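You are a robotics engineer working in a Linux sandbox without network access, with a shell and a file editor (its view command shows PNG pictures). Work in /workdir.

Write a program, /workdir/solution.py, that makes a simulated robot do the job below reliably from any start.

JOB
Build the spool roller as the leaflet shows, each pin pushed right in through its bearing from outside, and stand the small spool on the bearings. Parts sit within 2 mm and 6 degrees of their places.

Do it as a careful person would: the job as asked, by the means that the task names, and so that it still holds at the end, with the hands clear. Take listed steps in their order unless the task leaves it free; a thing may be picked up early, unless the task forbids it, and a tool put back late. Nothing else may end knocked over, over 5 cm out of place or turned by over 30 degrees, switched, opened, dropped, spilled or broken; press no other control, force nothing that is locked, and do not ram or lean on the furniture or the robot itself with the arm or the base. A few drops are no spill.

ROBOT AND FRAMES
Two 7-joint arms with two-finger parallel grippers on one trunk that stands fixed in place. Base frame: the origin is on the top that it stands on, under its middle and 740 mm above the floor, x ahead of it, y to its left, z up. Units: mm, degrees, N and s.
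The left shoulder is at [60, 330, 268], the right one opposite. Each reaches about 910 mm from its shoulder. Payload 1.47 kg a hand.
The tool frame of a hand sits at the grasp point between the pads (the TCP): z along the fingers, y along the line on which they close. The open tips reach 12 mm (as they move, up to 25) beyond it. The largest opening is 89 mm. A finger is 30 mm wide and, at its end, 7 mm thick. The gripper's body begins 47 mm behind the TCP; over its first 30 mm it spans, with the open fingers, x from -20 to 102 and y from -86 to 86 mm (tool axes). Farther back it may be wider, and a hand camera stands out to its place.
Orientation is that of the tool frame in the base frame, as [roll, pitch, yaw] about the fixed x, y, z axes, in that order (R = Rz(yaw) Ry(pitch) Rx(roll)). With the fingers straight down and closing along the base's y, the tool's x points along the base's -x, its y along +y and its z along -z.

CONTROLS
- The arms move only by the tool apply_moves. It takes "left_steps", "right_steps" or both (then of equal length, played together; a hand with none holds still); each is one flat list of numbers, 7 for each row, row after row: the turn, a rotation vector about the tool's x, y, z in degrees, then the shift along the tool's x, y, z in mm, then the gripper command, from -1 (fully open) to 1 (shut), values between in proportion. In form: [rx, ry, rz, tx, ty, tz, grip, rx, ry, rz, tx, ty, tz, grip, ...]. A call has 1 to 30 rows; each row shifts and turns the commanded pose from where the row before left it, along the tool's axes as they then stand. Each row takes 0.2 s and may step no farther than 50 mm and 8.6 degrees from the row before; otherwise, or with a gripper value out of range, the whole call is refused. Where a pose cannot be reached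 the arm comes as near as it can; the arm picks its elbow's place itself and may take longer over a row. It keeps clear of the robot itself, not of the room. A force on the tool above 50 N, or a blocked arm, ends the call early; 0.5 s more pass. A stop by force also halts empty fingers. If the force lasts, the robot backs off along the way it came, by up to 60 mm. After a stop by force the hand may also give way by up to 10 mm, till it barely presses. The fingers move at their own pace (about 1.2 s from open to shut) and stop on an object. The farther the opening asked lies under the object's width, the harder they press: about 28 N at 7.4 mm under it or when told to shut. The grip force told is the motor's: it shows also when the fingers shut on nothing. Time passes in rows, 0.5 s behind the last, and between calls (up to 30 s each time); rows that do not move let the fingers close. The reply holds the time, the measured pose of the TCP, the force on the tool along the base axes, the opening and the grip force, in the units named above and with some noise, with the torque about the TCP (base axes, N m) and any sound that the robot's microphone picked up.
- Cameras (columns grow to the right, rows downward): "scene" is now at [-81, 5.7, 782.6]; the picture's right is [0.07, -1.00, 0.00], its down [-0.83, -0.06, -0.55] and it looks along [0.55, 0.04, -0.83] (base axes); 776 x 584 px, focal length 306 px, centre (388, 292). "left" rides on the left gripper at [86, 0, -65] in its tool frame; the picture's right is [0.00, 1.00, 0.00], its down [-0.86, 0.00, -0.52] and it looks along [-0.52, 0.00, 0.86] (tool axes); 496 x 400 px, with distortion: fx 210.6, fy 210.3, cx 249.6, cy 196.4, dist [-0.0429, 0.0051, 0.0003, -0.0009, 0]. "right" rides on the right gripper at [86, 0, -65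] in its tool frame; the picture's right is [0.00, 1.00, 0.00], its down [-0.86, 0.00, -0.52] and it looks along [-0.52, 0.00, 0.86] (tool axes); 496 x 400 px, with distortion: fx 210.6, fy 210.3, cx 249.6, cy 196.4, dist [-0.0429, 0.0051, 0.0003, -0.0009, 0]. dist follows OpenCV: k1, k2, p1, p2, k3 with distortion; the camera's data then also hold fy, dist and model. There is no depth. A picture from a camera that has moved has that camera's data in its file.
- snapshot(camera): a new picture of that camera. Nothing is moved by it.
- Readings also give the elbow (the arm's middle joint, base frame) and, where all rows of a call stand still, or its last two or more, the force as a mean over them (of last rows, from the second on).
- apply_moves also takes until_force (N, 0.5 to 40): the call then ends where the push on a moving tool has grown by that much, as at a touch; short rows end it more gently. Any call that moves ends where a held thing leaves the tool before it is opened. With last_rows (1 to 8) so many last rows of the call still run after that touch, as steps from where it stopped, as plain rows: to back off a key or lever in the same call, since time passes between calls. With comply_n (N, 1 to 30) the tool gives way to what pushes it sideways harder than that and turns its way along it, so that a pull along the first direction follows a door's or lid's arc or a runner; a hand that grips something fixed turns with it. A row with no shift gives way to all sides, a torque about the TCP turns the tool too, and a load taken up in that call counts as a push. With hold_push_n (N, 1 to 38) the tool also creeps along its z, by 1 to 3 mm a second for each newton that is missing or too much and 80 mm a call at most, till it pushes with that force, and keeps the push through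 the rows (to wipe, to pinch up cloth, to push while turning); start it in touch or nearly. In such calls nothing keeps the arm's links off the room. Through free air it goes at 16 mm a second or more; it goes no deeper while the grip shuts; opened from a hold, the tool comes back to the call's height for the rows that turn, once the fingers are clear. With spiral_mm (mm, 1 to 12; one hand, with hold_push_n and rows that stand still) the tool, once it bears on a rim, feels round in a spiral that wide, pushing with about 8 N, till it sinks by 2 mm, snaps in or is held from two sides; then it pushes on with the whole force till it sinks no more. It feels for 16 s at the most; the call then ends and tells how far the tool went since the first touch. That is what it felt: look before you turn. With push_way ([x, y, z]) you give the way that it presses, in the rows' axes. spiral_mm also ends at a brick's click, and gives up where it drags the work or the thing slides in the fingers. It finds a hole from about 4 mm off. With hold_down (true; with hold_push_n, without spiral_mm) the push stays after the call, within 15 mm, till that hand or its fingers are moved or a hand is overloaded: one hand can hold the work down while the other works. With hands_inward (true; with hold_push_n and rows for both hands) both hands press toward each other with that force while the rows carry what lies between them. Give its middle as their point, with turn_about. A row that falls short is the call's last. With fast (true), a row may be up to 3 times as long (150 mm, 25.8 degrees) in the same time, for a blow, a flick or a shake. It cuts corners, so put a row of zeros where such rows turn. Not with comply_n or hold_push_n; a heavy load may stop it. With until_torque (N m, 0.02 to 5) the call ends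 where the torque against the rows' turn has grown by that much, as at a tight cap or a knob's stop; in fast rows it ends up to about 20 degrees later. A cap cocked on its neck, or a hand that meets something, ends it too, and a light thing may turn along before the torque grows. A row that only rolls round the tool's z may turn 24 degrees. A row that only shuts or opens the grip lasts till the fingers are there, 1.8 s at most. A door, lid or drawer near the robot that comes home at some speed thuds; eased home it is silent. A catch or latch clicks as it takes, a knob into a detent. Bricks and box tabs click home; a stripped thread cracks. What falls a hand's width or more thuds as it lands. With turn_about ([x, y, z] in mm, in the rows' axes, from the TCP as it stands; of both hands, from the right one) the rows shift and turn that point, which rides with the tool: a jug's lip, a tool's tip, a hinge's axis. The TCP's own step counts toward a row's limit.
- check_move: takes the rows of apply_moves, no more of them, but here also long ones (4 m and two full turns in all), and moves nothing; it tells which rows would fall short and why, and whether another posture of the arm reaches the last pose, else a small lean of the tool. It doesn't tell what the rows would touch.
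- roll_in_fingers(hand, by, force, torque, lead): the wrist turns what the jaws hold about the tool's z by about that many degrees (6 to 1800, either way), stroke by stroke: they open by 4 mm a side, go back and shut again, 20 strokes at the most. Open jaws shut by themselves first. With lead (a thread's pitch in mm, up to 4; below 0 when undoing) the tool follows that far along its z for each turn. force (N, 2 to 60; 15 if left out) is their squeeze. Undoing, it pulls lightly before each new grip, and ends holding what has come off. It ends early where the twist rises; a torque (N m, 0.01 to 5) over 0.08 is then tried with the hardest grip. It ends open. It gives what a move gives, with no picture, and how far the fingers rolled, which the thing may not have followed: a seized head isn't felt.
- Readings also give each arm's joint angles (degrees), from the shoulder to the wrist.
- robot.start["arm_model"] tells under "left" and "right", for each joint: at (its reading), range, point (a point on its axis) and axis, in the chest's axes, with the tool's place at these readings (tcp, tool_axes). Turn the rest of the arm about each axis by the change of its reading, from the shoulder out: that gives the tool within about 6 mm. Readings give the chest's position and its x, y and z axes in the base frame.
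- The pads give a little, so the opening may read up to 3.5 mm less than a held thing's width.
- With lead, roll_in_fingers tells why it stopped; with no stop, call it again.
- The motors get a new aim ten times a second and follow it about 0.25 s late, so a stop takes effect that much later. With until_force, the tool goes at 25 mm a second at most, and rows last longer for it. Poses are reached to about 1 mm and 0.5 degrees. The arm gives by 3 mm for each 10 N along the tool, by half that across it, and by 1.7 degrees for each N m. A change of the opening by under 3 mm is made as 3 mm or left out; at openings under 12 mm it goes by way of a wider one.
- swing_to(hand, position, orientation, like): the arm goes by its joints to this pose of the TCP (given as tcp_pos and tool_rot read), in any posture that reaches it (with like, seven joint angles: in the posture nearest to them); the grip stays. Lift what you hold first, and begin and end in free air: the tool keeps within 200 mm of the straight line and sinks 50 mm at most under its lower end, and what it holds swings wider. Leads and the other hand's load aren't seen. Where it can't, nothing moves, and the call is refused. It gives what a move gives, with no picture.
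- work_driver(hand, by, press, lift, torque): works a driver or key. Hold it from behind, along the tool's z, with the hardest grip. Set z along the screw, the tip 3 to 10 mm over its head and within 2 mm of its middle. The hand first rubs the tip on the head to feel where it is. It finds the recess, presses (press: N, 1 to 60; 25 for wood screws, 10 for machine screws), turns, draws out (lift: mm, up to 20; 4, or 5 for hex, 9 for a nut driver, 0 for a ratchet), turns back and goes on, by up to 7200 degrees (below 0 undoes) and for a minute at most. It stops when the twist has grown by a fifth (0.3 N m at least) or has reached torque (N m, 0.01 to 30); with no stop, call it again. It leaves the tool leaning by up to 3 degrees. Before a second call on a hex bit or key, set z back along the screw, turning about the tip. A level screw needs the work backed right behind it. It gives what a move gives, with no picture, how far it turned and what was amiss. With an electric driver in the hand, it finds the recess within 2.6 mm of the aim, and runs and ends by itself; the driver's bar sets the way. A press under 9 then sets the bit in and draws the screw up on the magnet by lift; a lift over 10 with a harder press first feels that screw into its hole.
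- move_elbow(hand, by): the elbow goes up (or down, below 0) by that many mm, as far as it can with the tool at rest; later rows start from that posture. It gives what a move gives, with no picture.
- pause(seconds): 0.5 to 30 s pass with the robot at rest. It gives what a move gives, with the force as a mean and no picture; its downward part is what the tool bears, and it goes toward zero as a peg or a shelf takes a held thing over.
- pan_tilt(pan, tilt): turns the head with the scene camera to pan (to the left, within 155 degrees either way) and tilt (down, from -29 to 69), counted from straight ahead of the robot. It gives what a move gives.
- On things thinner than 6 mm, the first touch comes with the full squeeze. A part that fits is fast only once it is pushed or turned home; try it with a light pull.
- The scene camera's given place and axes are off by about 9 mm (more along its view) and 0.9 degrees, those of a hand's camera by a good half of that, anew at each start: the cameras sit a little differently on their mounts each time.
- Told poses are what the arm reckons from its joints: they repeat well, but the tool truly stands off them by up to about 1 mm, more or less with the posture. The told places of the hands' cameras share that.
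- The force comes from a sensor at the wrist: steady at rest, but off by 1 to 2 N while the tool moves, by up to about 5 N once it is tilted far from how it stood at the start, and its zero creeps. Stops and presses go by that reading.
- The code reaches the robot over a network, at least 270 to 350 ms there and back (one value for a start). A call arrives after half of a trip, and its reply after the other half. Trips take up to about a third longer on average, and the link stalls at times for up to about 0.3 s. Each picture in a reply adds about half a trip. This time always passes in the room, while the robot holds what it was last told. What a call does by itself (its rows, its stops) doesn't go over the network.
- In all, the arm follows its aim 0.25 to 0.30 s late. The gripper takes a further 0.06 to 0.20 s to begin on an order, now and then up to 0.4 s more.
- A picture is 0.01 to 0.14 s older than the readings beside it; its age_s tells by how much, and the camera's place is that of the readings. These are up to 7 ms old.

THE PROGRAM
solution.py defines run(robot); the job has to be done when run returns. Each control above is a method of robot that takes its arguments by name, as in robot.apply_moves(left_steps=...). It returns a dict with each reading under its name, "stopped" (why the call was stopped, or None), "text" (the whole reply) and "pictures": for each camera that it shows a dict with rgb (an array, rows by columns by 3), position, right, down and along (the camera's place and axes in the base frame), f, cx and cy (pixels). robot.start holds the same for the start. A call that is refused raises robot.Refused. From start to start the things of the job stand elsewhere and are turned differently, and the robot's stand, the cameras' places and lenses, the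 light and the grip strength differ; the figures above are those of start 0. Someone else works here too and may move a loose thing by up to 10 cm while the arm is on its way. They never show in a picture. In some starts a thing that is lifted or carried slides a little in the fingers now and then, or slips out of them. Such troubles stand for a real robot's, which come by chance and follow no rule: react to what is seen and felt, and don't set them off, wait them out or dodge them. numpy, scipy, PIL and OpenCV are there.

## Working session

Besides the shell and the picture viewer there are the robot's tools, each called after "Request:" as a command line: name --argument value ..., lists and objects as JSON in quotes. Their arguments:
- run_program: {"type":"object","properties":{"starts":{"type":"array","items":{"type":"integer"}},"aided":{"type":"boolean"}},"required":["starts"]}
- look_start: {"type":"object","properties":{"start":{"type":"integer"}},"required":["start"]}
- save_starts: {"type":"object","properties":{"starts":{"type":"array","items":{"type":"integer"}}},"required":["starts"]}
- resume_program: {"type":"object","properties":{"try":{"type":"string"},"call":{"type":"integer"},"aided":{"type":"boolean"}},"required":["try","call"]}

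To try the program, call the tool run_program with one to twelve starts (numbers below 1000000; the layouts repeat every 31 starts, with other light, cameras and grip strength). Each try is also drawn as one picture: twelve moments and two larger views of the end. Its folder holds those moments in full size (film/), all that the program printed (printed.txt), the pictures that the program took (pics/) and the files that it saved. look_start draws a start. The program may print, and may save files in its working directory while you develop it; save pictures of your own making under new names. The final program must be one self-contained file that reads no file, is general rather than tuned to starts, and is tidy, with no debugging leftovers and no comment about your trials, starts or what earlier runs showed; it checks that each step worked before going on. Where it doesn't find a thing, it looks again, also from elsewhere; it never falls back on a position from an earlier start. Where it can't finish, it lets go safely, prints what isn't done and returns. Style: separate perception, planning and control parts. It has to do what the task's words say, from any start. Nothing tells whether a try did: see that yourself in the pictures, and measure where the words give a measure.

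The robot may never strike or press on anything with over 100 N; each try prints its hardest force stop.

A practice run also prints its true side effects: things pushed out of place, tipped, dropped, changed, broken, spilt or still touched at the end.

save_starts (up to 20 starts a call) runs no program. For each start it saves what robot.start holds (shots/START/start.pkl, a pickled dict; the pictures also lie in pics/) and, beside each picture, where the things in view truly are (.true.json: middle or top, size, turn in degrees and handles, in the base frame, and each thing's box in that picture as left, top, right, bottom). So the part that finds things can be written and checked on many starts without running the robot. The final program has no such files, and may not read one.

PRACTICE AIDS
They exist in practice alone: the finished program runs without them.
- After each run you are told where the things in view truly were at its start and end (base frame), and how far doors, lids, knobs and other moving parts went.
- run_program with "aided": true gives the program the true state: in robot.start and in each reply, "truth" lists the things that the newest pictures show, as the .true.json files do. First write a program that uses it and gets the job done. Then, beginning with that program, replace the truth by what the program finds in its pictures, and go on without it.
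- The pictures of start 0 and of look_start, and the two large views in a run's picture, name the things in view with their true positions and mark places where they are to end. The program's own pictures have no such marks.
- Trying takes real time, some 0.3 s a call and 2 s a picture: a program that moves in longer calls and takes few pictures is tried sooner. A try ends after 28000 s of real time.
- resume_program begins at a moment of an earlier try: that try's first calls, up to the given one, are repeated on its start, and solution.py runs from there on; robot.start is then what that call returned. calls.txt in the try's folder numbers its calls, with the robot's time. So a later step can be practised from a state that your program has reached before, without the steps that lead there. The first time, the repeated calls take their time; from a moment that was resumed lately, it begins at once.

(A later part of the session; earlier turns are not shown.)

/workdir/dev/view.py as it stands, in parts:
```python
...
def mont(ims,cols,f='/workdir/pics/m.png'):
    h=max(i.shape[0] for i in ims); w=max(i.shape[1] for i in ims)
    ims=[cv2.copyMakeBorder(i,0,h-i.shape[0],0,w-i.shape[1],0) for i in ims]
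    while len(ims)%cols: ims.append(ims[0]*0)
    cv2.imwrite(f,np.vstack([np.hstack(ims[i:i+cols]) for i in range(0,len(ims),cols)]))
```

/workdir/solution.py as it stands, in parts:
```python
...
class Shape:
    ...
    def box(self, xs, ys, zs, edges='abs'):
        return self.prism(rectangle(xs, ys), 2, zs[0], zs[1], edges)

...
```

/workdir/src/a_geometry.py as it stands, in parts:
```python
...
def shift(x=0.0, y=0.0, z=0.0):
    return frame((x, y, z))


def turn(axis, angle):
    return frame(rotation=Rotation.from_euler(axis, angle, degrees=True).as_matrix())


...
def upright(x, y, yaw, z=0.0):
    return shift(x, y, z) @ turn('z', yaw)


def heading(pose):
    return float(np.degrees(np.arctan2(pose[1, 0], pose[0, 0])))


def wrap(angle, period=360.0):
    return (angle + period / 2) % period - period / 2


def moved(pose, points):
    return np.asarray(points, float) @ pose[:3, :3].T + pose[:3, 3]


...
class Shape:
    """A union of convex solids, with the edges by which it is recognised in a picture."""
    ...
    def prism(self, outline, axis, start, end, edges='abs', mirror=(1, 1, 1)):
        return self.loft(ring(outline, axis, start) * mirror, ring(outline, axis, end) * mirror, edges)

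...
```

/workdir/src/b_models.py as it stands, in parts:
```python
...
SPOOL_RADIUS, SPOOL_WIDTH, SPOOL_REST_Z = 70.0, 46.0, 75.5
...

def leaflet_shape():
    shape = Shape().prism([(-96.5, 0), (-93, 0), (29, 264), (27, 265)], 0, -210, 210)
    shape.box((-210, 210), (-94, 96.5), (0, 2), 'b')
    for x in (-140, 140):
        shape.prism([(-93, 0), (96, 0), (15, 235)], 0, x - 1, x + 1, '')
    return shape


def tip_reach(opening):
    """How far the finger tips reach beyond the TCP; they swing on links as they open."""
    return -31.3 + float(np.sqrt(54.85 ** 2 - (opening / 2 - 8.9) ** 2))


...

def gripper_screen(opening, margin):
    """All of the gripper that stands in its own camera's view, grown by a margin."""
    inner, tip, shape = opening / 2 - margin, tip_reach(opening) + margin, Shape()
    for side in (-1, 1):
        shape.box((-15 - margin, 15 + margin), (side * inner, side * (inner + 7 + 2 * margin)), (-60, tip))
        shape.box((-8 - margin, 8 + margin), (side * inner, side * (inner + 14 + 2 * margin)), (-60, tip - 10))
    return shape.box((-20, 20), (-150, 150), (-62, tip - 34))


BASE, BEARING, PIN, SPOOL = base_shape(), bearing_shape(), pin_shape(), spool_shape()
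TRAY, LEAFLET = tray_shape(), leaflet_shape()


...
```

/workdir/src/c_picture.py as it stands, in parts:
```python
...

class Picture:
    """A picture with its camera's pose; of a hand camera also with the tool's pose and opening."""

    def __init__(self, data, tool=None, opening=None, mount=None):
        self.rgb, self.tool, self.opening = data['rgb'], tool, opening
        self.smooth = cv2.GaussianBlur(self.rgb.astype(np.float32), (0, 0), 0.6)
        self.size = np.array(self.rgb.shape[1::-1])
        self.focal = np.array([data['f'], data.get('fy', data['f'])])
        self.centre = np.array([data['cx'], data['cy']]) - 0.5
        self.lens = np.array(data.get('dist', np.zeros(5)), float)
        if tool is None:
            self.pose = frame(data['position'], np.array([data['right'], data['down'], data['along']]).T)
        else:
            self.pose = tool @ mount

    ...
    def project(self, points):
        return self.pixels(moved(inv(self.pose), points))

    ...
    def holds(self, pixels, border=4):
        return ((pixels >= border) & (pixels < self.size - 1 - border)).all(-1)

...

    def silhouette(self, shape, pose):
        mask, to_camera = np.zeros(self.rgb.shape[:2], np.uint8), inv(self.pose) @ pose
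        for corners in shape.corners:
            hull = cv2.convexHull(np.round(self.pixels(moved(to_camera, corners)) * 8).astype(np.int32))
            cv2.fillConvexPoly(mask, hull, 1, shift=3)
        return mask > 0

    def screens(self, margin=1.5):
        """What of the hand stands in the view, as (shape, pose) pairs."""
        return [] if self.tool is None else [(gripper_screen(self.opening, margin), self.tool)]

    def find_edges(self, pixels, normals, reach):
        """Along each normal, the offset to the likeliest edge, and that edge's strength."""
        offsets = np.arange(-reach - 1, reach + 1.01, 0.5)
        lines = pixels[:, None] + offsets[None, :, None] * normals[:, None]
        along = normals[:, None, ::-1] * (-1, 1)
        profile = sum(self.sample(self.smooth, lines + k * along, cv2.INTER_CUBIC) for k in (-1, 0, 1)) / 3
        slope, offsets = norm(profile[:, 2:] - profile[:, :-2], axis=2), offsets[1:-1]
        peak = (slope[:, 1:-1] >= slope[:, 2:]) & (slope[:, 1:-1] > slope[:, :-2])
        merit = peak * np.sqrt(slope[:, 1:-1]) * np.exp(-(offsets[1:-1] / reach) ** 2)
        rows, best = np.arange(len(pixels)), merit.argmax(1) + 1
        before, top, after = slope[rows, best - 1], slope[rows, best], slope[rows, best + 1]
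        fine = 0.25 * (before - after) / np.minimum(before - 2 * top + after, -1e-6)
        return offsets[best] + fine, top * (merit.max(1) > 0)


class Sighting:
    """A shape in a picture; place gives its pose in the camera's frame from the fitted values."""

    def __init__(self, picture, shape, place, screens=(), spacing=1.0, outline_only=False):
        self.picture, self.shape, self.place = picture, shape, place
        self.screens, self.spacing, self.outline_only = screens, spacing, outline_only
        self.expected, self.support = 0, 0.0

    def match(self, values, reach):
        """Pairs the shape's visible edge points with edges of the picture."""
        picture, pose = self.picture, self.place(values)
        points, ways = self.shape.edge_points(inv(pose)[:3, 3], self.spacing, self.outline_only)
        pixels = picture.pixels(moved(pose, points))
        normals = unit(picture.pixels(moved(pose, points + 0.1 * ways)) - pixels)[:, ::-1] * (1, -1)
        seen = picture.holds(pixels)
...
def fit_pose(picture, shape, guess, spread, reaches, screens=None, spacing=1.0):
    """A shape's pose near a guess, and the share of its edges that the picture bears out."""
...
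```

View /workdir/pics/m.png

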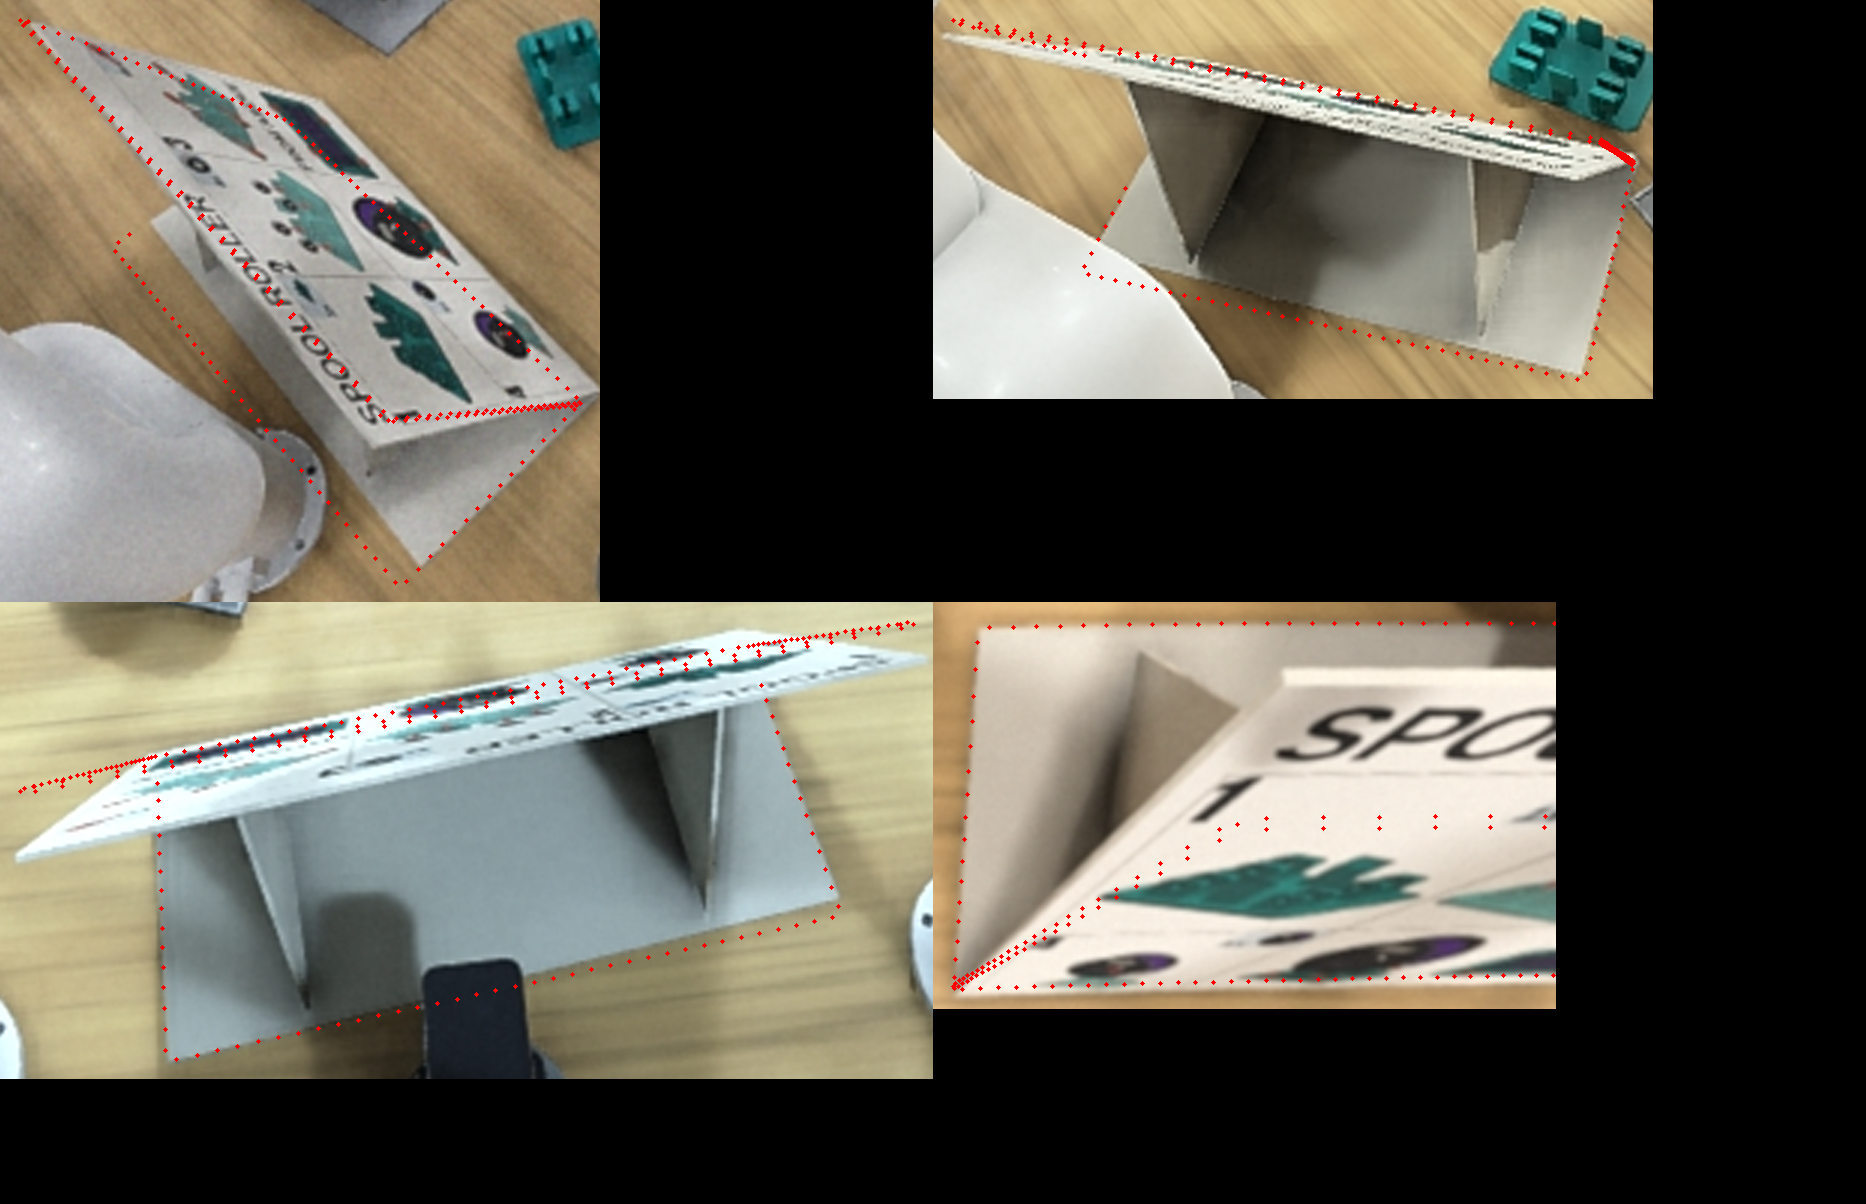

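```bash
cd /workdir && python3 - <<'E'
s=open('src/c_picture.py').read()
old=s[s.index("    def silhouette(self"):s.index("    def find_edges(")]
new='''    def silhouette(self, shape, pose):
        mask = np.zeros(self.rgb.shape[:2], np.uint8)
        corners = np.round(self.project(moved(pose, np.vstack(shape.corners))) * 8).astype(np.int32)
        for solid in np.split(corners, np.cumsum([len(c) for c in shape.corners[:-1]], dtype=int)):
            cv2.fillConvexPoly(mask, cv2.convexHull(solid), 1, shift=3)
        return mask.view(bool)

    def screens(self, margin=1.5):
        """What of the hand and its load stands in the view, as (shape, pose) pairs."""
        if self.tool is None:
            return []
        load = [] if self.load is None else [(self.load[0], self.tool @ self.load[1])]
        return [(gripper_screen(self.opening, margin), self.tool)] + load

    @cached_property
    def clear(self):
        """The pixels that the hand and its load leave free."""
        mask = np.ones(self.rgb.shape[:2], bool)
        for screen in self.screens():
            mask &= ~self.silhouette(*screen)
        return mask

    @cached_property
    def colours(self):
        """Masks of the colours that matter, judged against the table's wood to undo a colour cast."""
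        red, green, blue = np.moveaxis(np.log(self.smooth + 8), 2, 0)
        redness, yellowness, light = red - green, green - blue, self.smooth.max(2)
        wood = (redness > -0.02) & (redness < 0.3) & (yellowness > 0.18) & (yellowness < 0.6) & (light > 70)
        if wood.sum() > 2000:
            redness = redness + WOOD_TINT[0] - np.median(redness[wood])
            yellowness = yellowness + WOOD_TINT[1] - np.median(yellowness[wood])
            light = light / np.median(light[wood])
        else:
            light = light / 180
        masks = {'teal': (redness < -0.28) & (abs(yellowness) < 0.35),
                 'orange': (redness > 0.36) & (yellowness > 0.2) & (light > 0.4),
                 'purple': (yellowness < -0.35) & (redness > 0.1) & (blue > red),
                 'grey': (yellowness < 0.16) & (yellowness > -0.3) & (abs(redness) < 0.2) & (light > 0.3),
                 'black': (light < 0.36) & (redness > -0.25),
                 'wood': (abs(redness - 0.17) < 0.15) & (yellowness > 0.2) & (light > 0.3)}
        return {name: mask & self.clear for name, mask in masks.items()}

'''
s=s.replace(old,new)
s=s.replace('''    def __init__(self, data, tool=None, opening=None, mount=None):
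        self.rgb, self.tool, self.opening = data['rgb'], tool, opening
''','''    def __init__(self, data, tool=None, opening=None, mount=None, load=None):
        self.rgb, self.tool, self.opening, self.load = data['rgb'], tool, opening, load
''')
s=s.replace('''class Picture:
''','''WOOD_TINT = (0.15, 0.32)


class Picture:
''',1)
open('src/c_picture.py','w').write(s)
E
cat > /tmp/v.py <<'E'
exec(open('/workdir/dev/view.py').read())
ims=[]
def cm(p):
    im=np.full(p.rgb.shape,255,np.uint8)
    for k,c in (('wood',(150,200,230)),('grey',(150,150,150)),('black',(0,0,0)),('teal',(160,160,0)),('orange',(0,0,255)),('purple',(200,0,150))): im[p.colours[k]]=c
    return im
for s,c in ((1,'scene'),(5,'scene'),(16,'scene'),(30,'scene'),(17,'scene'),(14,'scene')):
    st=pickle.load(open(f'shots/{s}/start.pkl','rb'))
    ims.append(cm(Picture(st['pictures'][c]))[150:550,140:636])
for s,c in ((5,'right'),(25,'left'),(9,'left')):
    st=pickle.load(open(f'shots/{s}/start.pkl','rb'))
    ims.append(cm(Picture(st['pictures'][c])))
ims+=[cm(load(8,3)),cm(load(10,2)),cm(load(10,5))]
mont(ims,3)
E
python3 /tmp/v.py
```

```text
(no output)
```

View /workdir/pics/m.png

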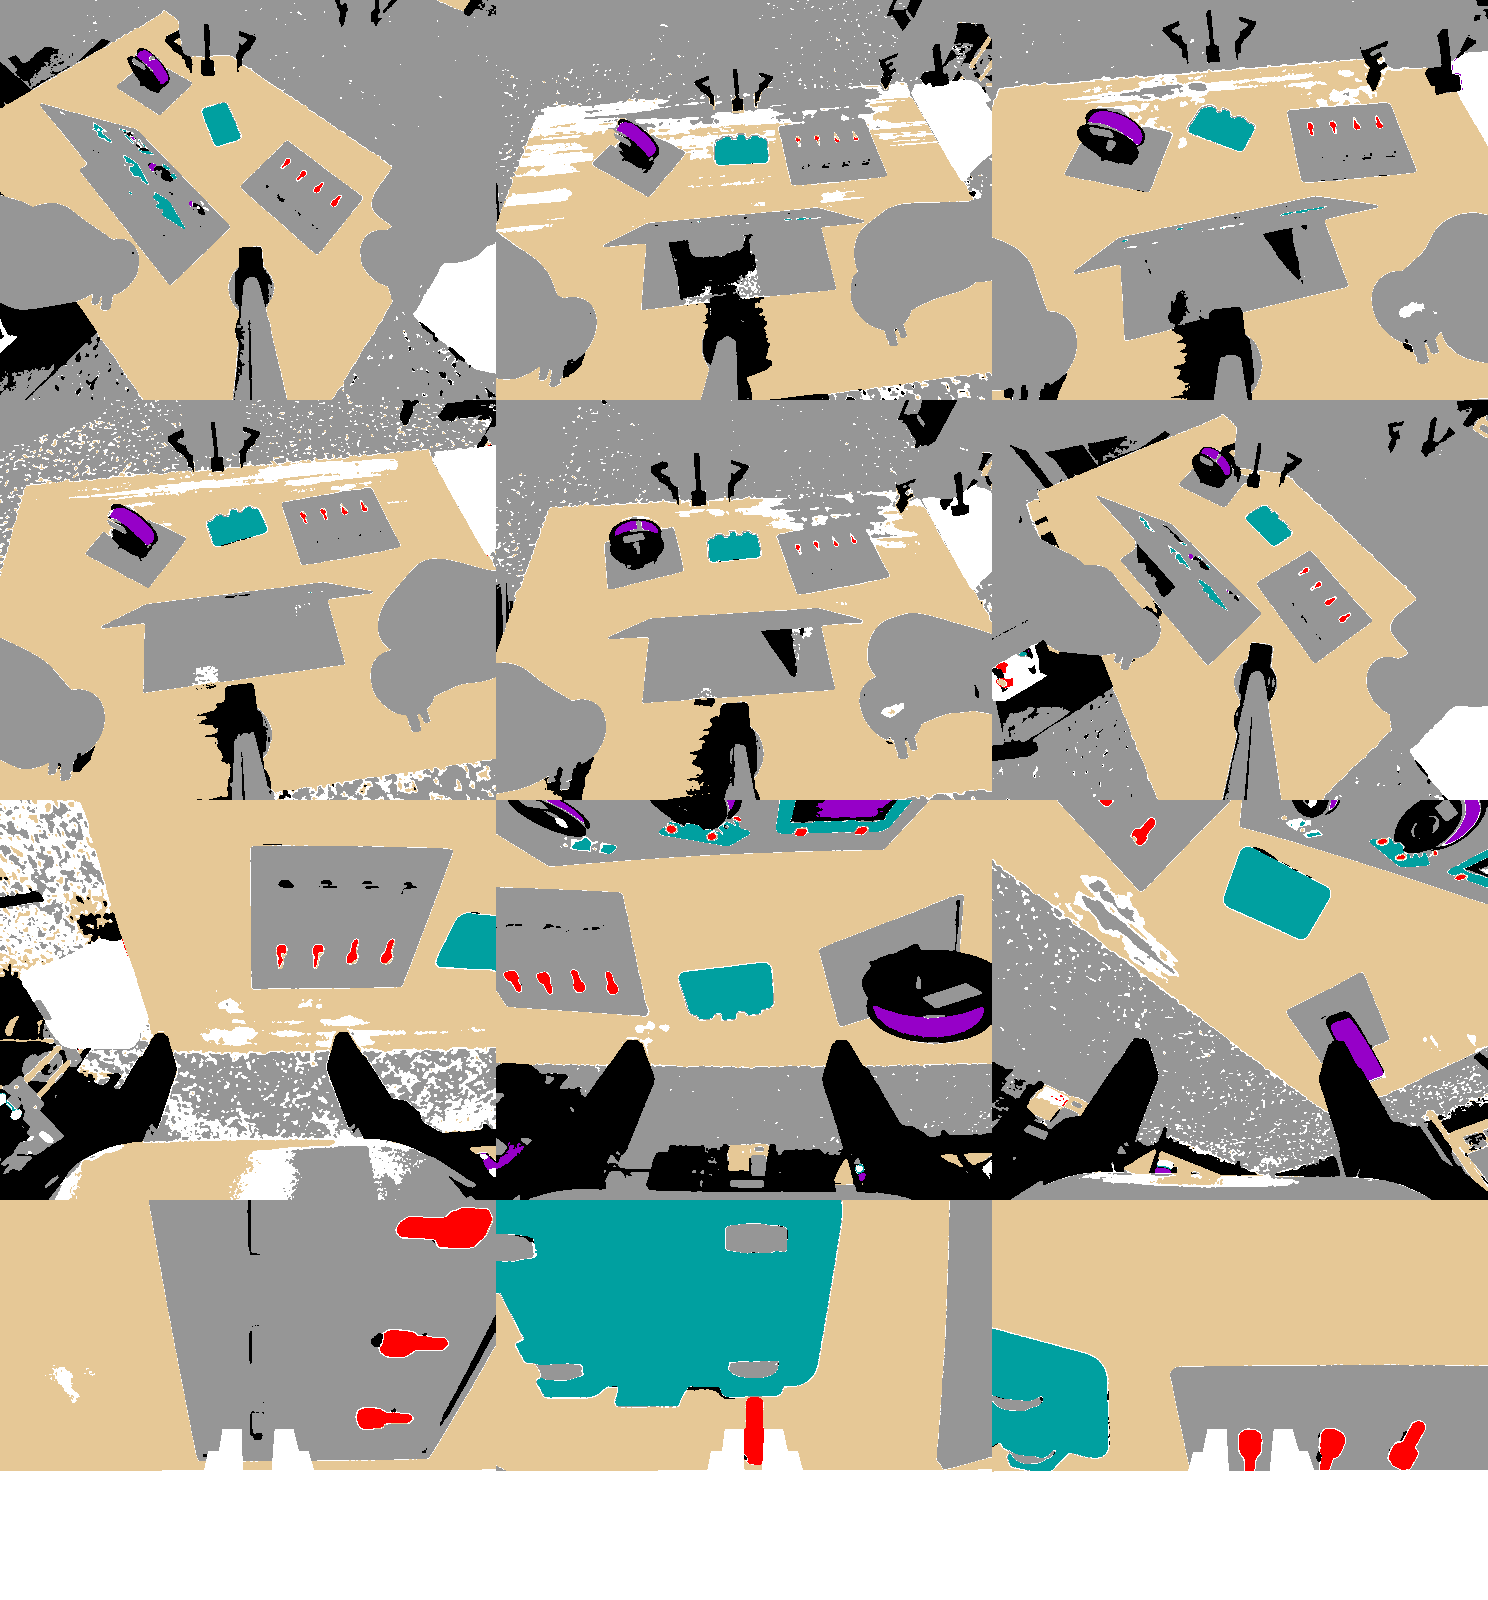

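```bash
cd /workdir && python3 - <<'E'
s=open('src/b_models.py').read()
old=s[s.index("def gripper_screen"):s.index("BASE, BEARING, PIN")]
new='''def gripper_screen(opening, margin):
    """All of the gripper that stands in its own camera's view, grown by a margin."""
    inner, tip, shape = opening / 2 - margin, tip_reach(opening) + margin, Shape()
    for side in (-1, 1):
        shape.box((-15 - margin, 15 + margin), (side * inner, side * (inner + 7 + 2 * margin)), (-60, tip))
        shape.box((-8 - margin, 8 + margin), (side * inner, side * (inner + 14 + 2 * margin)), (-60, tip - 10))
    links = [(side * (inner + out), z) for side, order in ((1, 1), (-1, -1))
             for out, z in ((20, tip - 38), (50, -44), (50, -62))[::order]]
    return shape.prism(links, 0, -16, 16).box((-40, 40), (-52, 52), (-62, -43))


'''
s=s.replace(old,new)
s=s.replace("[(-96.5, 0), (-93, 0), (29, 264), (27, 265)]","[(-96.5, 0), (-92, 0), (TOPY + 3, 263), (TOPY, 265)]").replace("def leaflet_shape():","def leaflet_shape(TOPY=52):")
open('src/b_models.py','w').write(s)
E
cat > src/d_find.py <<'E'
# ======================================================================================
# Perception: finding the things
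# ======================================================================================

class Overlay:
    """Rates how well a shape's silhouette covers one mask and is surrounded by another."""

    def __init__(self, picture, shape, inside, outside):
        self.picture, self.shape = picture, shape
        self.weights = inside.astype(np.float32) - (outside & ~inside)

    def sums(self, pose):
        """Weight and area of the silhouette, and of a band around it."""
        body = self.picture.silhouette(self.shape, pose).view(np.uint8)
        left, top, width, height = cv2.boundingRect(body)
        band = max(2, round(np.sqrt(width * height) / 18))
        window = np.s_[max(top - band, 0):top + height + band, max(left - band, 0):left + width + band]
        body, weights = body[window], self.weights[window]
        around = cv2.dilate(body, np.ones((2 * band + 1,) * 2, np.uint8)) - body
        known = abs(weights)
        return [float((values * area).sum()) for area in (body, around) for values in (weights, known)]

    def score(self, pose):
        body, _, around, _ = self.sums(pose)
        return body - 1.5 * around

    def match(self, pose):
        """1 where the silhouette is filled and stands out all round, 0 where it doesn't stand out."""
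        body, body_area, around, around_area = self.sums(pose)
        return (body / (body_area + 10) - around / (around_area + 10)) / 2

    def slide(self, pose, step, radius):
        """Slides and turns the shape on the table, in ever finer steps, to where it scores best."""
        best, finest = self.score(pose), step / 12
        for _ in range(60):
            centre, angle = shift(*pose[:3, 3]), np.degrees(step / radius)
            tried = [shift(step * x, step * y) @ pose for x, y in ((1, 0), (-1, 0), (0, 1), (0, -1))]
            tried += [centre @ turn('z', way * angle) @ inv(centre) @ pose for way in (1, -1)]
            scores = [self.score(other) for other in tried]
            if max(scores) > best:
                best, pose = max(scores), tried[int(np.argmax(scores))]
            elif step > finest:
                step /= 2
            else:
                break
        return pose

    def search(self, seeds, step, radius, keep):
        """The best pose that grows out of the likeliest seeds, or None."""
        seeds = sorted(seeds, key=self.match, reverse=True)[:keep]
        return max((self.slide(seed, step, radius) for seed in seeds), key=self.match, default=None)


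def spots(picture, mask, z, pitch):
    """Places on a grid over the table, at height z, that show inside a mask."""
    xs, ys = np.meshgrid(np.arange(0, 900, pitch), np.arange(-700, 700, pitch))
    points = np.c_[xs.ravel(), ys.ravel(), np.full(xs.size, z)]
    pixels = picture.project(points).round().astype(int)
    shown = picture.holds(pixels, 0) & (moved(inv(picture.pose), points)[:, 2] > 20)
    return points[shown][mask[pixels[shown, 1], pixels[shown, 0]], :2]


def blobs(mask, least):
    """The middle pixel of each patch of a mask that is large enough."""
    _, _, stats, middles = cv2.connectedComponentsWithStats(mask.view(np.uint8))
    return middles[1:][stats[1:, cv2.CC_STAT_AREA] >= least]


def table_top(picture):
    """The part of a picture that the table's wood spans."""
    wood = cv2.morphologyEx(picture.colours['wood'].view(np.uint8), cv2.MORPH_OPEN, np.ones((15, 15), np.uint8))
    if not wood.any():
        return wood.view(bool)
    return cv2.fillConvexPoly(wood, cv2.convexHull(cv2.findNonZero(wood)), 1).view(bool)


class Kind:
    """How a large thing on the table is told: its shape and size, its colours, and those around it."""

    def __init__(self, shape, radius, own, around, marker, marker_z, z=0.0, period=180):
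        self.shape, self.radius, self.own, self.around = shape, radius, own, around
        self.marker, self.marker_z, self.z, self.period = marker, marker_z, z, period

    def overlay(self, picture, free):
        inside, outside = (np.any([picture.colours[name] for name in names], 0) & free
                           for names in (self.own, self.around))
        return Overlay(picture, self.shape, inside, outside)

    def search(self, picture, free):
        """Looks all over the free part of a picture; gives a rough pose and how well it matches."""
        overlay = self.overlay(picture, free)
        marks = picture.colours[self.marker] & free & table_top(picture)
        seeds = [upright(x, y, yaw, self.z) for x, y in spots(picture, marks, self.marker_z, self.radius / 4)
                 for yaw in range(0, self.period, 30)]
        pose = overlay.search(seeds, self.radius / 6, self.radius, 8)
        return pose, (0.0 if pose is None else overlay.match(pose))


BASE_KIND = Kind(BASE, 75, ['teal'], ['wood', 'grey'], 'teal', 15)
TRAY_KIND = Kind(TRAY, 150, ['grey', 'orange', 'black'], ['wood'], 'grey', 5)
SPOOL_KIND = Kind(SPOOL, 60, ['purple', 'black'], ['wood', 'grey'], 'purple', 110, SPOOL_REST_Z)
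LEAFLET_KIND = Kind(LEAFLET, 220, ['grey', 'black', 'teal', 'purple', 'orange'], ['wood'], 'grey', 0, period=360)
E
cat > dev/t3.py <<'E'
exec(open('/workdir/dev/view.py').read())
import json,time
for s in map(int,sys.argv[1:]):
    st=pickle.load(open(f'shots/{s}/start.pkl','rb'))
    t={x['name']:x for x in json.load(open(f'shots/{s}/pics/000_scene.true.json'))['things']}
    p=Picture(st['pictures']['scene']);free=p.clear.copy();out=f'{s:2d}'
    for name,k in (('leaflet',LEAFLET_KIND),('roller base',BASE_KIND),('small spool',SPOOL_KIND),('roller parts tray',TRAY_KIND)):
        t0=time.time();P,m=k.search(p,free)
        if P is None or name not in t: out+=f' | {name} none {m:.2f}';continue
        out+=f" | {P[0,3]-t[name]['centre'][0]:4.0f}{P[1,3]-t[name]['centre'][1]:4.0f}{wrap(heading(P)-t[name]['yaw'],k.period):4.0f} m{m:.2f} {time.time()-t0:.1f}s"
        if m>.5: free&=~p.silhouette(k.shape,P)
    print(out,flush=True)
E
python3 dev/t3.py $(seq 0 2 30) > /tmp/a.txt & python3 dev/t3.py $(seq 1 2 30) > /tmp/b.txt; wait; cat /tmp/a.txt /tmp/b.txt | sort -n
```

```text
 0 |    2   7   0 m0.89 0.9s |   -8  12   1 m0.96 0.2s |  -24   4  -2 m0.70 0.1s |    2  17   0 m0.95 0.6s
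 1 |   20 -12   1 m0.91 0.8s |   25 -11   1 m0.95 0.2s |   27  -9  -3 m0.80 0.1s |   23 -15  -1 m0.98 0.5s
 2 |  -75 403 147 m0.49 0.9s |   -6  -6   5 m0.91 0.2s |  -14 -10  -2 m0.77 0.2s |   -2  -4   1 m0.68 0.6s
 3 |    1 -11  -2 m0.89 0.7s |   -1 -13  -2 m0.92 0.2s |   -3 -17   3 m0.81 0.1s |    1 -12  -1 m0.99 0.5s
 4 |   10 -13   1 m0.85 0.8s |    8 -12   0 m0.98 0.2s |    4 -18  -1 m0.81 0.2s |   14 -14   1 m0.97 0.5s
 5 |   -7  14  -1 m0.88 0.9s |  -15  11   8 m0.86 0.2s |  -18   5  -2 m0.70 0.1s |  -13  11   0 m0.78 0.7s
 6 |   -6 -18  -1 m0.86 0.9s |  -13 -20   0 m0.95 0.2s |  -21 -27  -1 m0.75 0.2s |  -12 -19  -1 m0.99 0.6s
 7 |    9   4  -0 m0.86 0.7s |   12  -1  -2 m0.98 0.2s |   19   3  -1 m0.84 0.2s |   11  -7  -0 m0.96 0.5s
 8 |  -13 -12   0 m0.94 0.8s |  -19 -11   5 m0.92 0.2s |  -20 -14  -4 m0.81 0.2s |  -14 -11   0 m0.99 0.5s
 9 |   -4 -21  -1 m0.76 0.7s |   -2 -15   1 m0.96 0.2s |  -21 -19   1 m0.67 0.1s |    3 -16   0 m0.99 0.5s
10 |    7 -11   0 m0.95 0.9s |    8 -14  -1 m0.98 0.2s |    8 -46 -33 m0.50 0.2s |    6 -14  -1 m0.98 0.6s
11 | -218 -57 -93 m0.55 0.7s | roller base none 0.44 |    3   7  -1 m0.75 0.2s |  392 366  19 m0.50 0.5s
12 |    2   8   0 m0.91 1.0s |   -3  15  -1 m0.93 0.2s |  -24   7  -3 m0.73 0.2s |    6  20   0 m0.94 0.7s
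13 |    7  14   0 m0.82 1.0s |   12  19   1 m0.98 0.2s |   10  23   2 m0.72 0.2s |   18  15   0 m0.73 0.6s
14 |    1  -9   1 m0.93 0.9s |   -4  -5   0 m0.95 0.2s |   -5 -17  51 m0.63 0.1s |    2  -3  -0 m0.98 0.6s
15 |  -12  -6   1 m0.90 0.9s |  -20  -6   1 m0.95 0.2s |  -22 -12  -2 m0.81 0.2s |  -15  -4   0 m0.99 0.6s
16 |    6   2   1 m0.84 0.9s |   11   5   1 m0.97 0.2s |    5   6  -1 m0.81 0.2s |   15  -3   1 m0.90 0.6s
17 |   -7  -2  -1 m0.94 1.0s |  -13  -8   6 m0.87 0.2s |  -13  -8   4 m0.74 0.2s |  -15  -4  -1 m0.76 0.6s
18 |   16 -16   1 m0.87 0.8s |   15 -16   1 m0.96 0.2s |   11 -16  -1 m0.82 0.2s |   25 -18   1 m0.90 0.5s
19 | -117-537 174 m0.64 0.8s |   16  -3   7 m0.89 0.2s |   12   2  -3 m0.86 0.2s |   18 -12   0 m0.89 0.5s
20 |  -10  -3  -0 m0.95 0.9s |  -17  -3  -2 m0.92 0.2s |  -20  -7   0 m0.78 0.2s |  -13  -2  -0 m0.95 0.6s
21 |   17  21   1 m0.88 0.8s |   15  18   1 m0.96 0.2s |   14  19   3 m0.74 0.2s |   18  20  -0 m0.98 0.5s
22 |  -12  -1  -0 m0.93 0.8s |  -16  -0   4 m0.93 0.2s |  -20  -6  -3 m0.84 0.2s |  -13   3   1 m0.87 0.5s
23 |   15   9  -2 m0.89 0.8s |   17   6   1 m0.98 0.2s |   20  10   1 m0.84 0.1s |   15   4  -1 m0.95 0.5s
24 |    7  -9   0 m0.90 1.0s |    0  -9   0 m0.93 0.2s |   -7 -12   5 m0.78 0.2s |    8  -8   1 m0.92 0.6s
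25 |   12  -2  -0 m0.86 0.7s |   13  -1   1 m0.94 0.2s |   12   1  -5 m0.81 0.2s |   19  -5  -0 m0.96 0.4s
26 |   16  -0  -0 m0.85 0.8s |   12  -1   1 m0.95 0.2s |   10  -6  -5 m0.80 0.1s |   14   2  -1 m0.91 0.5s
27 |    1 -15  -0 m0.91 0.9s |   -4 -16   1 m0.97 0.2s |   -7 -22  -2 m0.81 0.2s |   -4 -12  -1 m0.94 0.5s
28 |   -1 -12  -2 m0.91 0.9s |   -1 -17   7 m0.87 0.2s |    2 -14  -5 m0.81 0.2s |   -1 -18  -0 m0.97 0.6s
29 |    8   7  -1 m0.96 0.8s |    7   5  -0 m0.98 0.2s |    8   3  -1 m0.75 0.1s |    6   6  -1 m0.99 0.6s
30 |    5 -15  -0 m0.92 0.9s |    7 -17   0 m0.96 0.2s |    4 -18  -5 m0.75 0.2s |   10 -19   2 m0.92 0.5s
```

```bash
cd /workdir && cat > /tmp/v.py <<'E'
exec(open('/workdir/dev/view.py').read())
import json
ims=[]
for s in range(31):
    if s==11: continue
    st=pickle.load(open(f'shots/{s}/start.pkl','rb'))
    t={x['name']:x for x in json.load(open(f'shots/{s}/pics/000_scene.true.json'))['things']}
    p=Picture(st['pictures']['scene'])
    red, green, blue = np.moveaxis(np.log(p.smooth + 8), 2, 0)
    redness, yellowness, light = red - green, green - blue, p.smooth.max(2)
    wood = (redness > -0.02) & (redness < 0.3) & (yellowness > 0.18) & (yellowness < 0.6) & (light > 70)
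    y=yellowness+.32-np.median(yellowness[wood]);r=redness+.15-np.median(redness[wood])
    out=f'{s:2d}'
    for name,sh in (('roller parts tray',TRAY),('leaflet',LEAFLET)):
        m=p.silhouette(sh,upright(*t[name]['centre'][:2],t[name]['yaw'])).view(np.uint8)
        i=cv2.erode(m,np.ones((19,19)))>0;o=(cv2.dilate(m,np.ones((31,31)))>0)&~(cv2.dilate(m,np.ones((19,19)))>0)&(light>120)&(y>.08)
        out+=f' | in y{np.percentile(y[i],[10,50,90])} r{np.median(r[i]):.2f} out y{np.percentile(y[o],[5,50])} r{np.percentile(r[o],[5,50])}'
    if s%2==0 or s in(5,17,19):print(out)
E
python3 /tmp/v.py
```

```text
 0 | in y[-0.02 -0.02  0.01] r-0.04 out y[0.23 0.3 ] r[0.1  0.14] | in y[0.03 0.04 0.06] r-0.01 out y[0.28 0.32] r[0.13 0.15]
 2 | in y[0.   0.   0.03] r-0.01 out y[0.11 0.19] r[0.   0.06] | in y[0.06 0.15 0.2 ] r0.07 out y[0.21 0.3 ] r[0.08 0.11]
 4 | in y[-0.02 -0.01  0.  ] r-0.02 out y[0.19 0.28] r[0.08 0.11] | in y[0.05 0.06 0.09] r0.01 out y[0.28 0.32] r[0.12 0.15]
 5 | in y[-0.01 -0.    0.04] r-0.00 out y[0.1  0.23] r[0.   0.04] | in y[0.02 0.1  0.17] r0.03 out y[0.23 0.3 ] r[0.03 0.11]
 6 | in y[-0.03 -0.03 -0.01] r-0.04 out y[0.23 0.31] r[0.1  0.15] | in y[0.01 0.03 0.05] r-0.01 out y[0.28 0.32] r[0.13 0.15]
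 8 | in y[-0.02 -0.01  0.02] r-0.01 out y[0.21 0.28] r[0.07 0.12] | in y[0.04 0.07 0.1 ] r0.02 out y[0.25 0.32] r[0.12 0.15]
10 | in y[-0.02 -0.01  0.01] r-0.02 out y[0.27 0.33] r[0.12 0.16] | in y[0.02 0.05 0.09] r0.00 out y[0.28 0.34] r[0.12 0.16]
12 | in y[-0.02 -0.02  0.  ] r-0.03 out y[0.24 0.31] r[0.09 0.14] | in y[0.03 0.04 0.08] r-0.01 out y[0.27 0.33] r[0.12 0.15]
14 | in y[-0.02 -0.02  0.  ] r-0.04 out y[0.25 0.3 ] r[0.1  0.14] | in y[0.03 0.04 0.11] r-0.01 out y[0.3  0.32] r[0.13 0.15]
16 | in y[0.   0.01 0.03] r-0.01 out y[0.17 0.26] r[0.08 0.11] | in y[0.05 0.06 0.13] r-0.00 out y[0.27 0.32] r[0.11 0.15]
17 | in y[-0.02 -0.01  0.03] r0.00 out y[0.12 0.22] r[0.02 0.09] | in y[0.04 0.06 0.15] r0.03 out y[0.22 0.33] r[0.09 0.16]
18 | in y[-0.01  0.    0.01] r-0.02 out y[0.14 0.27] r[0.06 0.11] | in y[0.04 0.05 0.12] r0.00 out y[0.28 0.33] r[0.12 0.15]
19 | in y[-0.01 -0.01 -0.  ] r-0.03 out y[0.21 0.28] r[0.1  0.13] | in y[0.05 0.06 0.11] r-0.01 out y[0.27 0.31] r[0.13 0.15]
20 | in y[0.01 0.02 0.05] r-0.00 out y[0.17 0.24] r[0.05 0.11] | in y[0.05 0.06 0.08] r0.00 out y[0.26 0.32] r[0.11 0.14]
22 | in y[-0.02 -0.02  0.02] r-0.03 out y[0.22 0.28] r[0.07 0.11] | in y[0.04 0.06 0.1 ] r0.00 out y[0.28 0.32] r[0.11 0.15]
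24 | in y[-0.01 -0.    0.01] r-0.02 out y[0.16 0.26] r[0.08 0.12] | in y[0.05 0.07 0.09] r0.01 out y[0.27 0.31] r[0.12 0.15]
26 | in y[0.   0.02 0.04] r-0.01 out y[0.17 0.25] r[0.07 0.11] | in y[0.05 0.06 0.08] r-0.01 out y[0.25 0.32] r[0.11 0.15]
28 | in y[-0.02 -0.01  0.02] r-0.02 out y[0.22 0.28] r[0.09 0.12] | in y[0.07 0.07 0.1 ] r0.02 out y[0.28 0.33] r[0.13 0.16]
30 | in y[0.01 0.02 0.03] r0.01 out y[0.22 0.29] r[0.   0.08] | in y[0.08 0.09 0.12] r0.05 out y[0.29 0.35] r[0.07 0.17]
```

```bash
cd /workdir && python3 - <<'E'
s=open('src/c_picture.py').read()
s=s.replace("""                 'grey': (yellowness < 0.16) & (yellowness > -0.3) & (abs(redness) < 0.2) & (light > 0.3),
""","""                 'grey': (yellowness < 0.085) & (yellowness > -0.3) & (abs(redness) < 0.2) & (light > 0.3),
                 'cream': (yellowness >= 0.085) & (yellowness <= 0.2) & (abs(redness) < 0.2) & (light > 0.3),
""")
s=s.replace("(abs(redness - 0.17) < 0.15) & (yellowness > 0.2)","(abs(redness - 0.14) < 0.18) & (yellowness > 0.2)")
open('src/c_picture.py','w').write(s)
s=open('src/d_find.py').read()
s=s.replace("['teal'], ['wood', 'grey']","['teal'], ['wood', 'cream', 'grey']").replace("['grey', 'orange', 'black'], ['wood']","['grey', 'orange', 'black'], ['wood', 'cream']")
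s=s.replace("['purple', 'black'], ['wood', 'grey']","['purple', 'black'], ['wood', 'cream', 'grey']").replace("['grey', 'black', 'teal', 'purple', 'orange'], ['wood'], 'grey', 0, period=360)","['grey', 'cream', 'black', 'teal', 'purple'], ['wood'], 'grey', 0, period=360)")
s=s.replace("""self.marker_z, self.radius / 4)
                 for yaw in range(0, self.period, 30)]
        pose = overlay.search(seeds, self.radius / 6, self.radius, 8)""","""self.marker_z, self.radius / 5)
                 for yaw in range(0, self.period, 20)]
        pose = overlay.search(seeds, self.radius / 6, self.radius, 16)""")
open('src/d_find.py','w').write(s)
E
python3 dev/t3.py $(seq 0 2 30) > /tmp/a.txt & python3 dev/t3.py $(seq 1 2 30) > /tmp/b.txt; wait; cat /tmp/a.txt /tmp/b.txt | sort -n
```

```text
 0 |    2   8   1 m0.89 1.7s |  -11  10   1 m0.92 0.4s |  -24   4  -2 m0.71 0.3s |    5  17  -0 m0.90 1.0s
 1 |   21 -11   1 m0.89 1.4s |   26 -13   1 m0.95 0.5s |   24  -8  -2 m0.80 0.3s |   23 -16  -0 m0.97 0.8s
 2 |  -71 401 149 m0.49 1.4s |   -6  -6   4 m0.87 0.4s |  -14 -12  -4 m0.77 0.4s |    1  -5   2 m0.90 1.0s
 3 |    3 -11  -1 m0.92 1.3s |   -1 -12  -0 m0.91 0.4s |   -3 -18  -1 m0.81 0.4s |    2 -14  -1 m0.93 0.9s
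 4 |   10 -13   1 m0.84 1.5s |   10 -14   1 m0.97 0.4s |    2 -18  -2 m0.80 0.4s |   14 -13   3 m0.93 0.8s
 5 | -123 528-165 m0.49 1.8s |  -16  11   7 m0.85 0.4s |  -15   9  -1 m0.71 0.3s |  -12  11  -1 m0.90 1.1s
 6 |   -6 -17  -1 m0.85 1.5s |  -13 -21  -0 m0.93 0.4s |  -21 -27  -3 m0.75 0.3s |  -11 -19  -2 m0.97 0.9s
 7 |    9   0  -0 m0.84 1.3s |   12  -2  -1 m0.97 0.4s |   17   4   0 m0.84 0.3s |   10  -6  -1 m0.97 0.7s
 8 |  -13 -12   0 m0.92 1.4s |  -19 -12   5 m0.88 0.4s |  -26 -16  -4 m0.80 0.3s |  -10 -11   1 m0.93 0.9s
 9 |   -3 -23   1 m0.79 1.2s |   -4 -16  -1 m0.93 0.4s |  -21 -20  -0 m0.68 0.3s |    5 -15   0 m0.95 0.8s
10 |    7 -12  -0 m0.93 1.3s |    9 -13  -1 m0.96 0.4s |  -12 -39  13 m0.47 0.3s |    7 -14  -1 m0.97 0.9s
11 | -220 -55 -92 m0.54 1.5s | roller base none 0.44 |   -2   2  -3 m0.75 0.4s |  -53 627 -60 m0.42 1.0s
12 |    5  11   1 m0.91 1.7s |   -4  17  -2 m0.88 0.4s |  -21   8  -3 m0.74 0.3s |    3  18  -2 m0.89 1.1s
13 |    7  17   0 m0.80 1.5s |   13  19  -0 m0.97 0.4s |    7  23   1 m0.71 0.4s |   17  13   1 m0.85 0.9s
14 |    1  -9   1 m0.92 1.3s |   -3  -3  -1 m0.91 0.4s |   -6 -18  46 m0.64 0.3s |    3  -6  -0 m0.93 0.8s
15 |  -13  -6   1 m0.88 1.5s |  -19  -7  -1 m0.91 0.4s |  -23 -12  -3 m0.81 0.4s |  -15  -5   2 m0.94 0.9s
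16 |    5   0   1 m0.82 1.4s |   13   5   1 m0.96 0.5s |    6   7  -2 m0.81 0.3s |   16  -2   1 m0.97 0.9s
17 |   -7  -4  -1 m0.92 1.4s |  -14  -6   5 m0.86 0.4s |  -13  -8   1 m0.75 0.3s |  -13  -8  -1 m0.93 0.9s
18 |   18 -16   0 m0.86 1.5s |   16 -16   1 m0.95 0.4s |    8 -18  -2 m0.82 0.4s |   25 -18  -0 m0.96 0.9s
19 |    9  -9   0 m0.79 1.4s |   16  -3   1 m0.95 0.4s |   13   2  -2 m0.86 0.4s |   20 -10   1 m0.97 0.8s
20 |  -10  -2  -0 m0.93 1.4s |  -18  -2  -2 m0.87 0.4s |  -20  -6  -5 m0.78 0.3s |  -10  -1  -0 m0.91 0.9s
21 |   17  18   1 m0.86 1.4s |   17  19  -1 m0.93 0.4s |   14  20   3 m0.74 0.3s |   18  18   1 m0.93 0.8s
22 |  -10  -0  -0 m0.93 1.7s |  -16  -0   3 m0.91 0.4s |  -21  -5  -3 m0.84 0.4s |  -13   0   2 m0.81 1.0s
23 |   15  10  -2 m0.88 1.4s |   19   7  -1 m0.97 0.5s |   21   9  -3 m0.84 0.3s |   16   7  -1 m0.95 0.9s
24 |    7 -11   1 m0.88 1.8s |    1  -8  -0 m0.91 0.4s |   -7 -16  -6 m0.81 0.4s |   11  -7   1 m0.89 1.1s
25 |   12  -3  -0 m0.84 1.1s |   15   1  -1 m0.91 0.4s |   12   1  -6 m0.81 0.4s |   18  -4  -1 m0.96 0.7s
26 |   18  -1  -0 m0.84 1.3s |   12  -1   1 m0.91 0.4s |    9  -8  -4 m0.80 0.3s |   15   4  -1 m0.93 0.8s
27 |    1 -10  -0 m0.90 1.5s |   -4 -16  -0 m0.93 0.5s |   -7 -20  -2 m0.81 0.4s |   -2 -10  -2 m0.92 0.8s
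28 |   -1 -14  -1 m0.93 1.4s |   -1 -17   7 m0.85 0.4s |    0 -17  -6 m0.81 0.4s |   -1 -18  -1 m0.95 0.9s
29 |    9   7  -1 m0.95 1.5s |    8   5   0 m0.96 0.4s |    6   4   2 m0.75 0.3s |    7   4  -1 m0.97 0.9s
30 |    5 -15  -1 m0.90 1.3s |    6 -18   1 m0.94 0.4s |    2 -16  -4 m0.73 0.3s |    8 -20   1 m0.93 0.9s
```

```bash
cd /workdir && python3 - <<'E'
s=open('src/d_find.py').read()
old=s[s.index("class Kind:"):]
new='''class Kind:
    """How a large thing on the table is told: its shape and size, its colours, and those around it."""

    def __init__(self, shape, radius, own, around, marker=None, z=0.0, period=180):
        self.shape, self.radius, self.z, self.period = shape, radius, z, period
        self.own, self.around, self.marker = own, around, marker or own

    def overlay(self, picture, free):
        return Overlay(picture, self.shape, picture.mask(self.own) & free, picture.mask(self.around) & free)

    def search(self, picture, free):
        """Looks all over the free part of a picture; gives a rough pose and how well it matches."""
        overlay, marks = self.overlay(picture, free), picture.mask(self.marker) & free & table_top(picture)
        seeds = [upright(x, y, yaw, self.z) for x, y in spots(picture, marks, 1.5 * self.z + 5, self.radius / 5)
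                 for yaw in range(0, self.period, 20)]
        pose = overlay.search(seeds, self.radius / 6, self.radius, 12)
        return pose, (0.0 if pose is None else overlay.match(pose))


BASE_KIND = Kind(BASE, 75, 'teal', 'wood cream grey')
TRAY_KIND = Kind(TRAY, 150, 'grey orange black', 'wood cream', marker='grey')
SPOOL_KIND = Kind(SPOOL, 60, 'purple black', 'wood cream grey', marker='purple', z=SPOOL_REST_Z)
LEAFLET_KIND = Kind(LEAFLET, 220, 'grey cream black teal purple', 'wood', period=360)
'''
s=s.replace(old,new)
open('src/d_find.py','w').write(s)
s=open('src/c_picture.py').read()
s=s.replace('''    def find_edges(''','''    def mask(self, names):
        return np.any([self.colours[name] for name in names.split()], 0)

    def find_edges(''')
open('src/c_picture.py','w').write(s)
E
python3 dev/t3.py $(seq 0 2 30) > /tmp/a.txt & python3 dev/t3.py $(seq 1 2 30) > /tmp/b.txt; wait; cat /tmp/a.txt /tmp/b.txt | sort -n | cut -c1-30 | paste - - - 
cat > /tmp/v.py <<'E'
exec(open('/workdir/dev/view.py').read())
import json
for topy in (44,48,52,56,60):
  v=[]
  for s in (0,1,3,8,10,12,16,17,20,24,28,29):
    st=pickle.load(open(f'shots/{s}/start.pkl','rb'))
    t={x['name']:x for x in json.load(open(f'shots/{s}/pics/000_scene.true.json'))['things']}
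    p=Picture(st['pictures']['scene']);l=t['leaflet'];sh=leaflet_shape(topy)
    P=upright(*l['centre'][:2],l['yaw'])
    P=Overlay(p,sh,p.mask(LEAFLET_KIND.own),p.mask('wood')).slide(P,15,220)
    v.append(fit_pose(p,sh,P,[15,15,8,1,1,3],[6,4,3,2,1.5],spacing=6)[1])
  print(topy,np.mean(v),np.array(v))
E
python3 /tmp/v.py
```

```text
 0 |    2   8   1 m0.89 2.2s |	 1 |   21 -11   1 m0.89 2.1s |	 2 |   -2  -6   1 m0.78 2.6s |
 3 |    3 -11  -1 m0.92 1.9s |	 4 |   10 -13   1 m0.84 2.6s |	 5 |   -7  14  -0 m0.87 2.6s |
 6 |   -5 -19  -1 m0.85 2.4s |	 7 |    9   0  -0 m0.84 2.1s |	 8 |  -13 -12   0 m0.92 2.0s |
 9 |   -3 -19   1 m0.79 1.9s |	10 |    7 -10   0 m0.93 2.1s |	11 | -220 -55 -92 m0.54 2.1s |
12 |    5  11   1 m0.91 2.4s |	13 |    7  14   0 m0.80 2.2s |	14 |    1  -9   1 m0.92 2.1s |
15 |  -13  -6   1 m0.88 2.2s |	16 |    5   0   1 m0.82 2.4s |	17 |   -7  -4  -1 m0.92 2.3s |
18 |   18 -16   0 m0.86 2.1s |	19 |    9  -9   0 m0.79 2.0s |	20 |  -10  -2  -0 m0.93 2.3s |
21 |   17  18   1 m0.86 2.2s |	22 |  -10  -0  -0 m0.93 2.2s |	23 |   15  10  -2 m0.88 2.3s |
24 |    7 -11   1 m0.88 2.7s |	25 |   12  -3  -0 m0.84 1.6s |	26 |   18  -1  -0 m0.84 2.2s |
27 |    1 -10  -0 m0.90 2.3s |	28 |   -1 -14  -1 m0.93 2.1s |	29 |    9   7  -1 m0.95 2.2s |
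30 |    5 -16  -1 m0.91 2.1s |		
44 0.7171820057096515 [0.76 0.69 0.78 0.77 0.69 0.75 0.7  0.7  0.69 0.71 0.75 0.6 ]
48 0.7876281441912979 [0.79 0.7  0.8  0.95 0.7  0.74 0.71 0.78 0.83 0.89 0.77 0.78]
52 0.82576495317015 [0.79 0.76 0.86 0.91 0.78 0.8  0.93 0.91 0.78 0.85 0.74 0.81]
56 0.7874876986245787 [0.8  0.72 0.83 0.88 0.77 0.8  0.9  0.81 0.77 0.62 0.76 0.8 ]
60 0.7728286243333088 [0.78 0.77 0.78 0.82 0.74 0.75 0.82 0.77 0.75 0.73 0.77 0.79]
```

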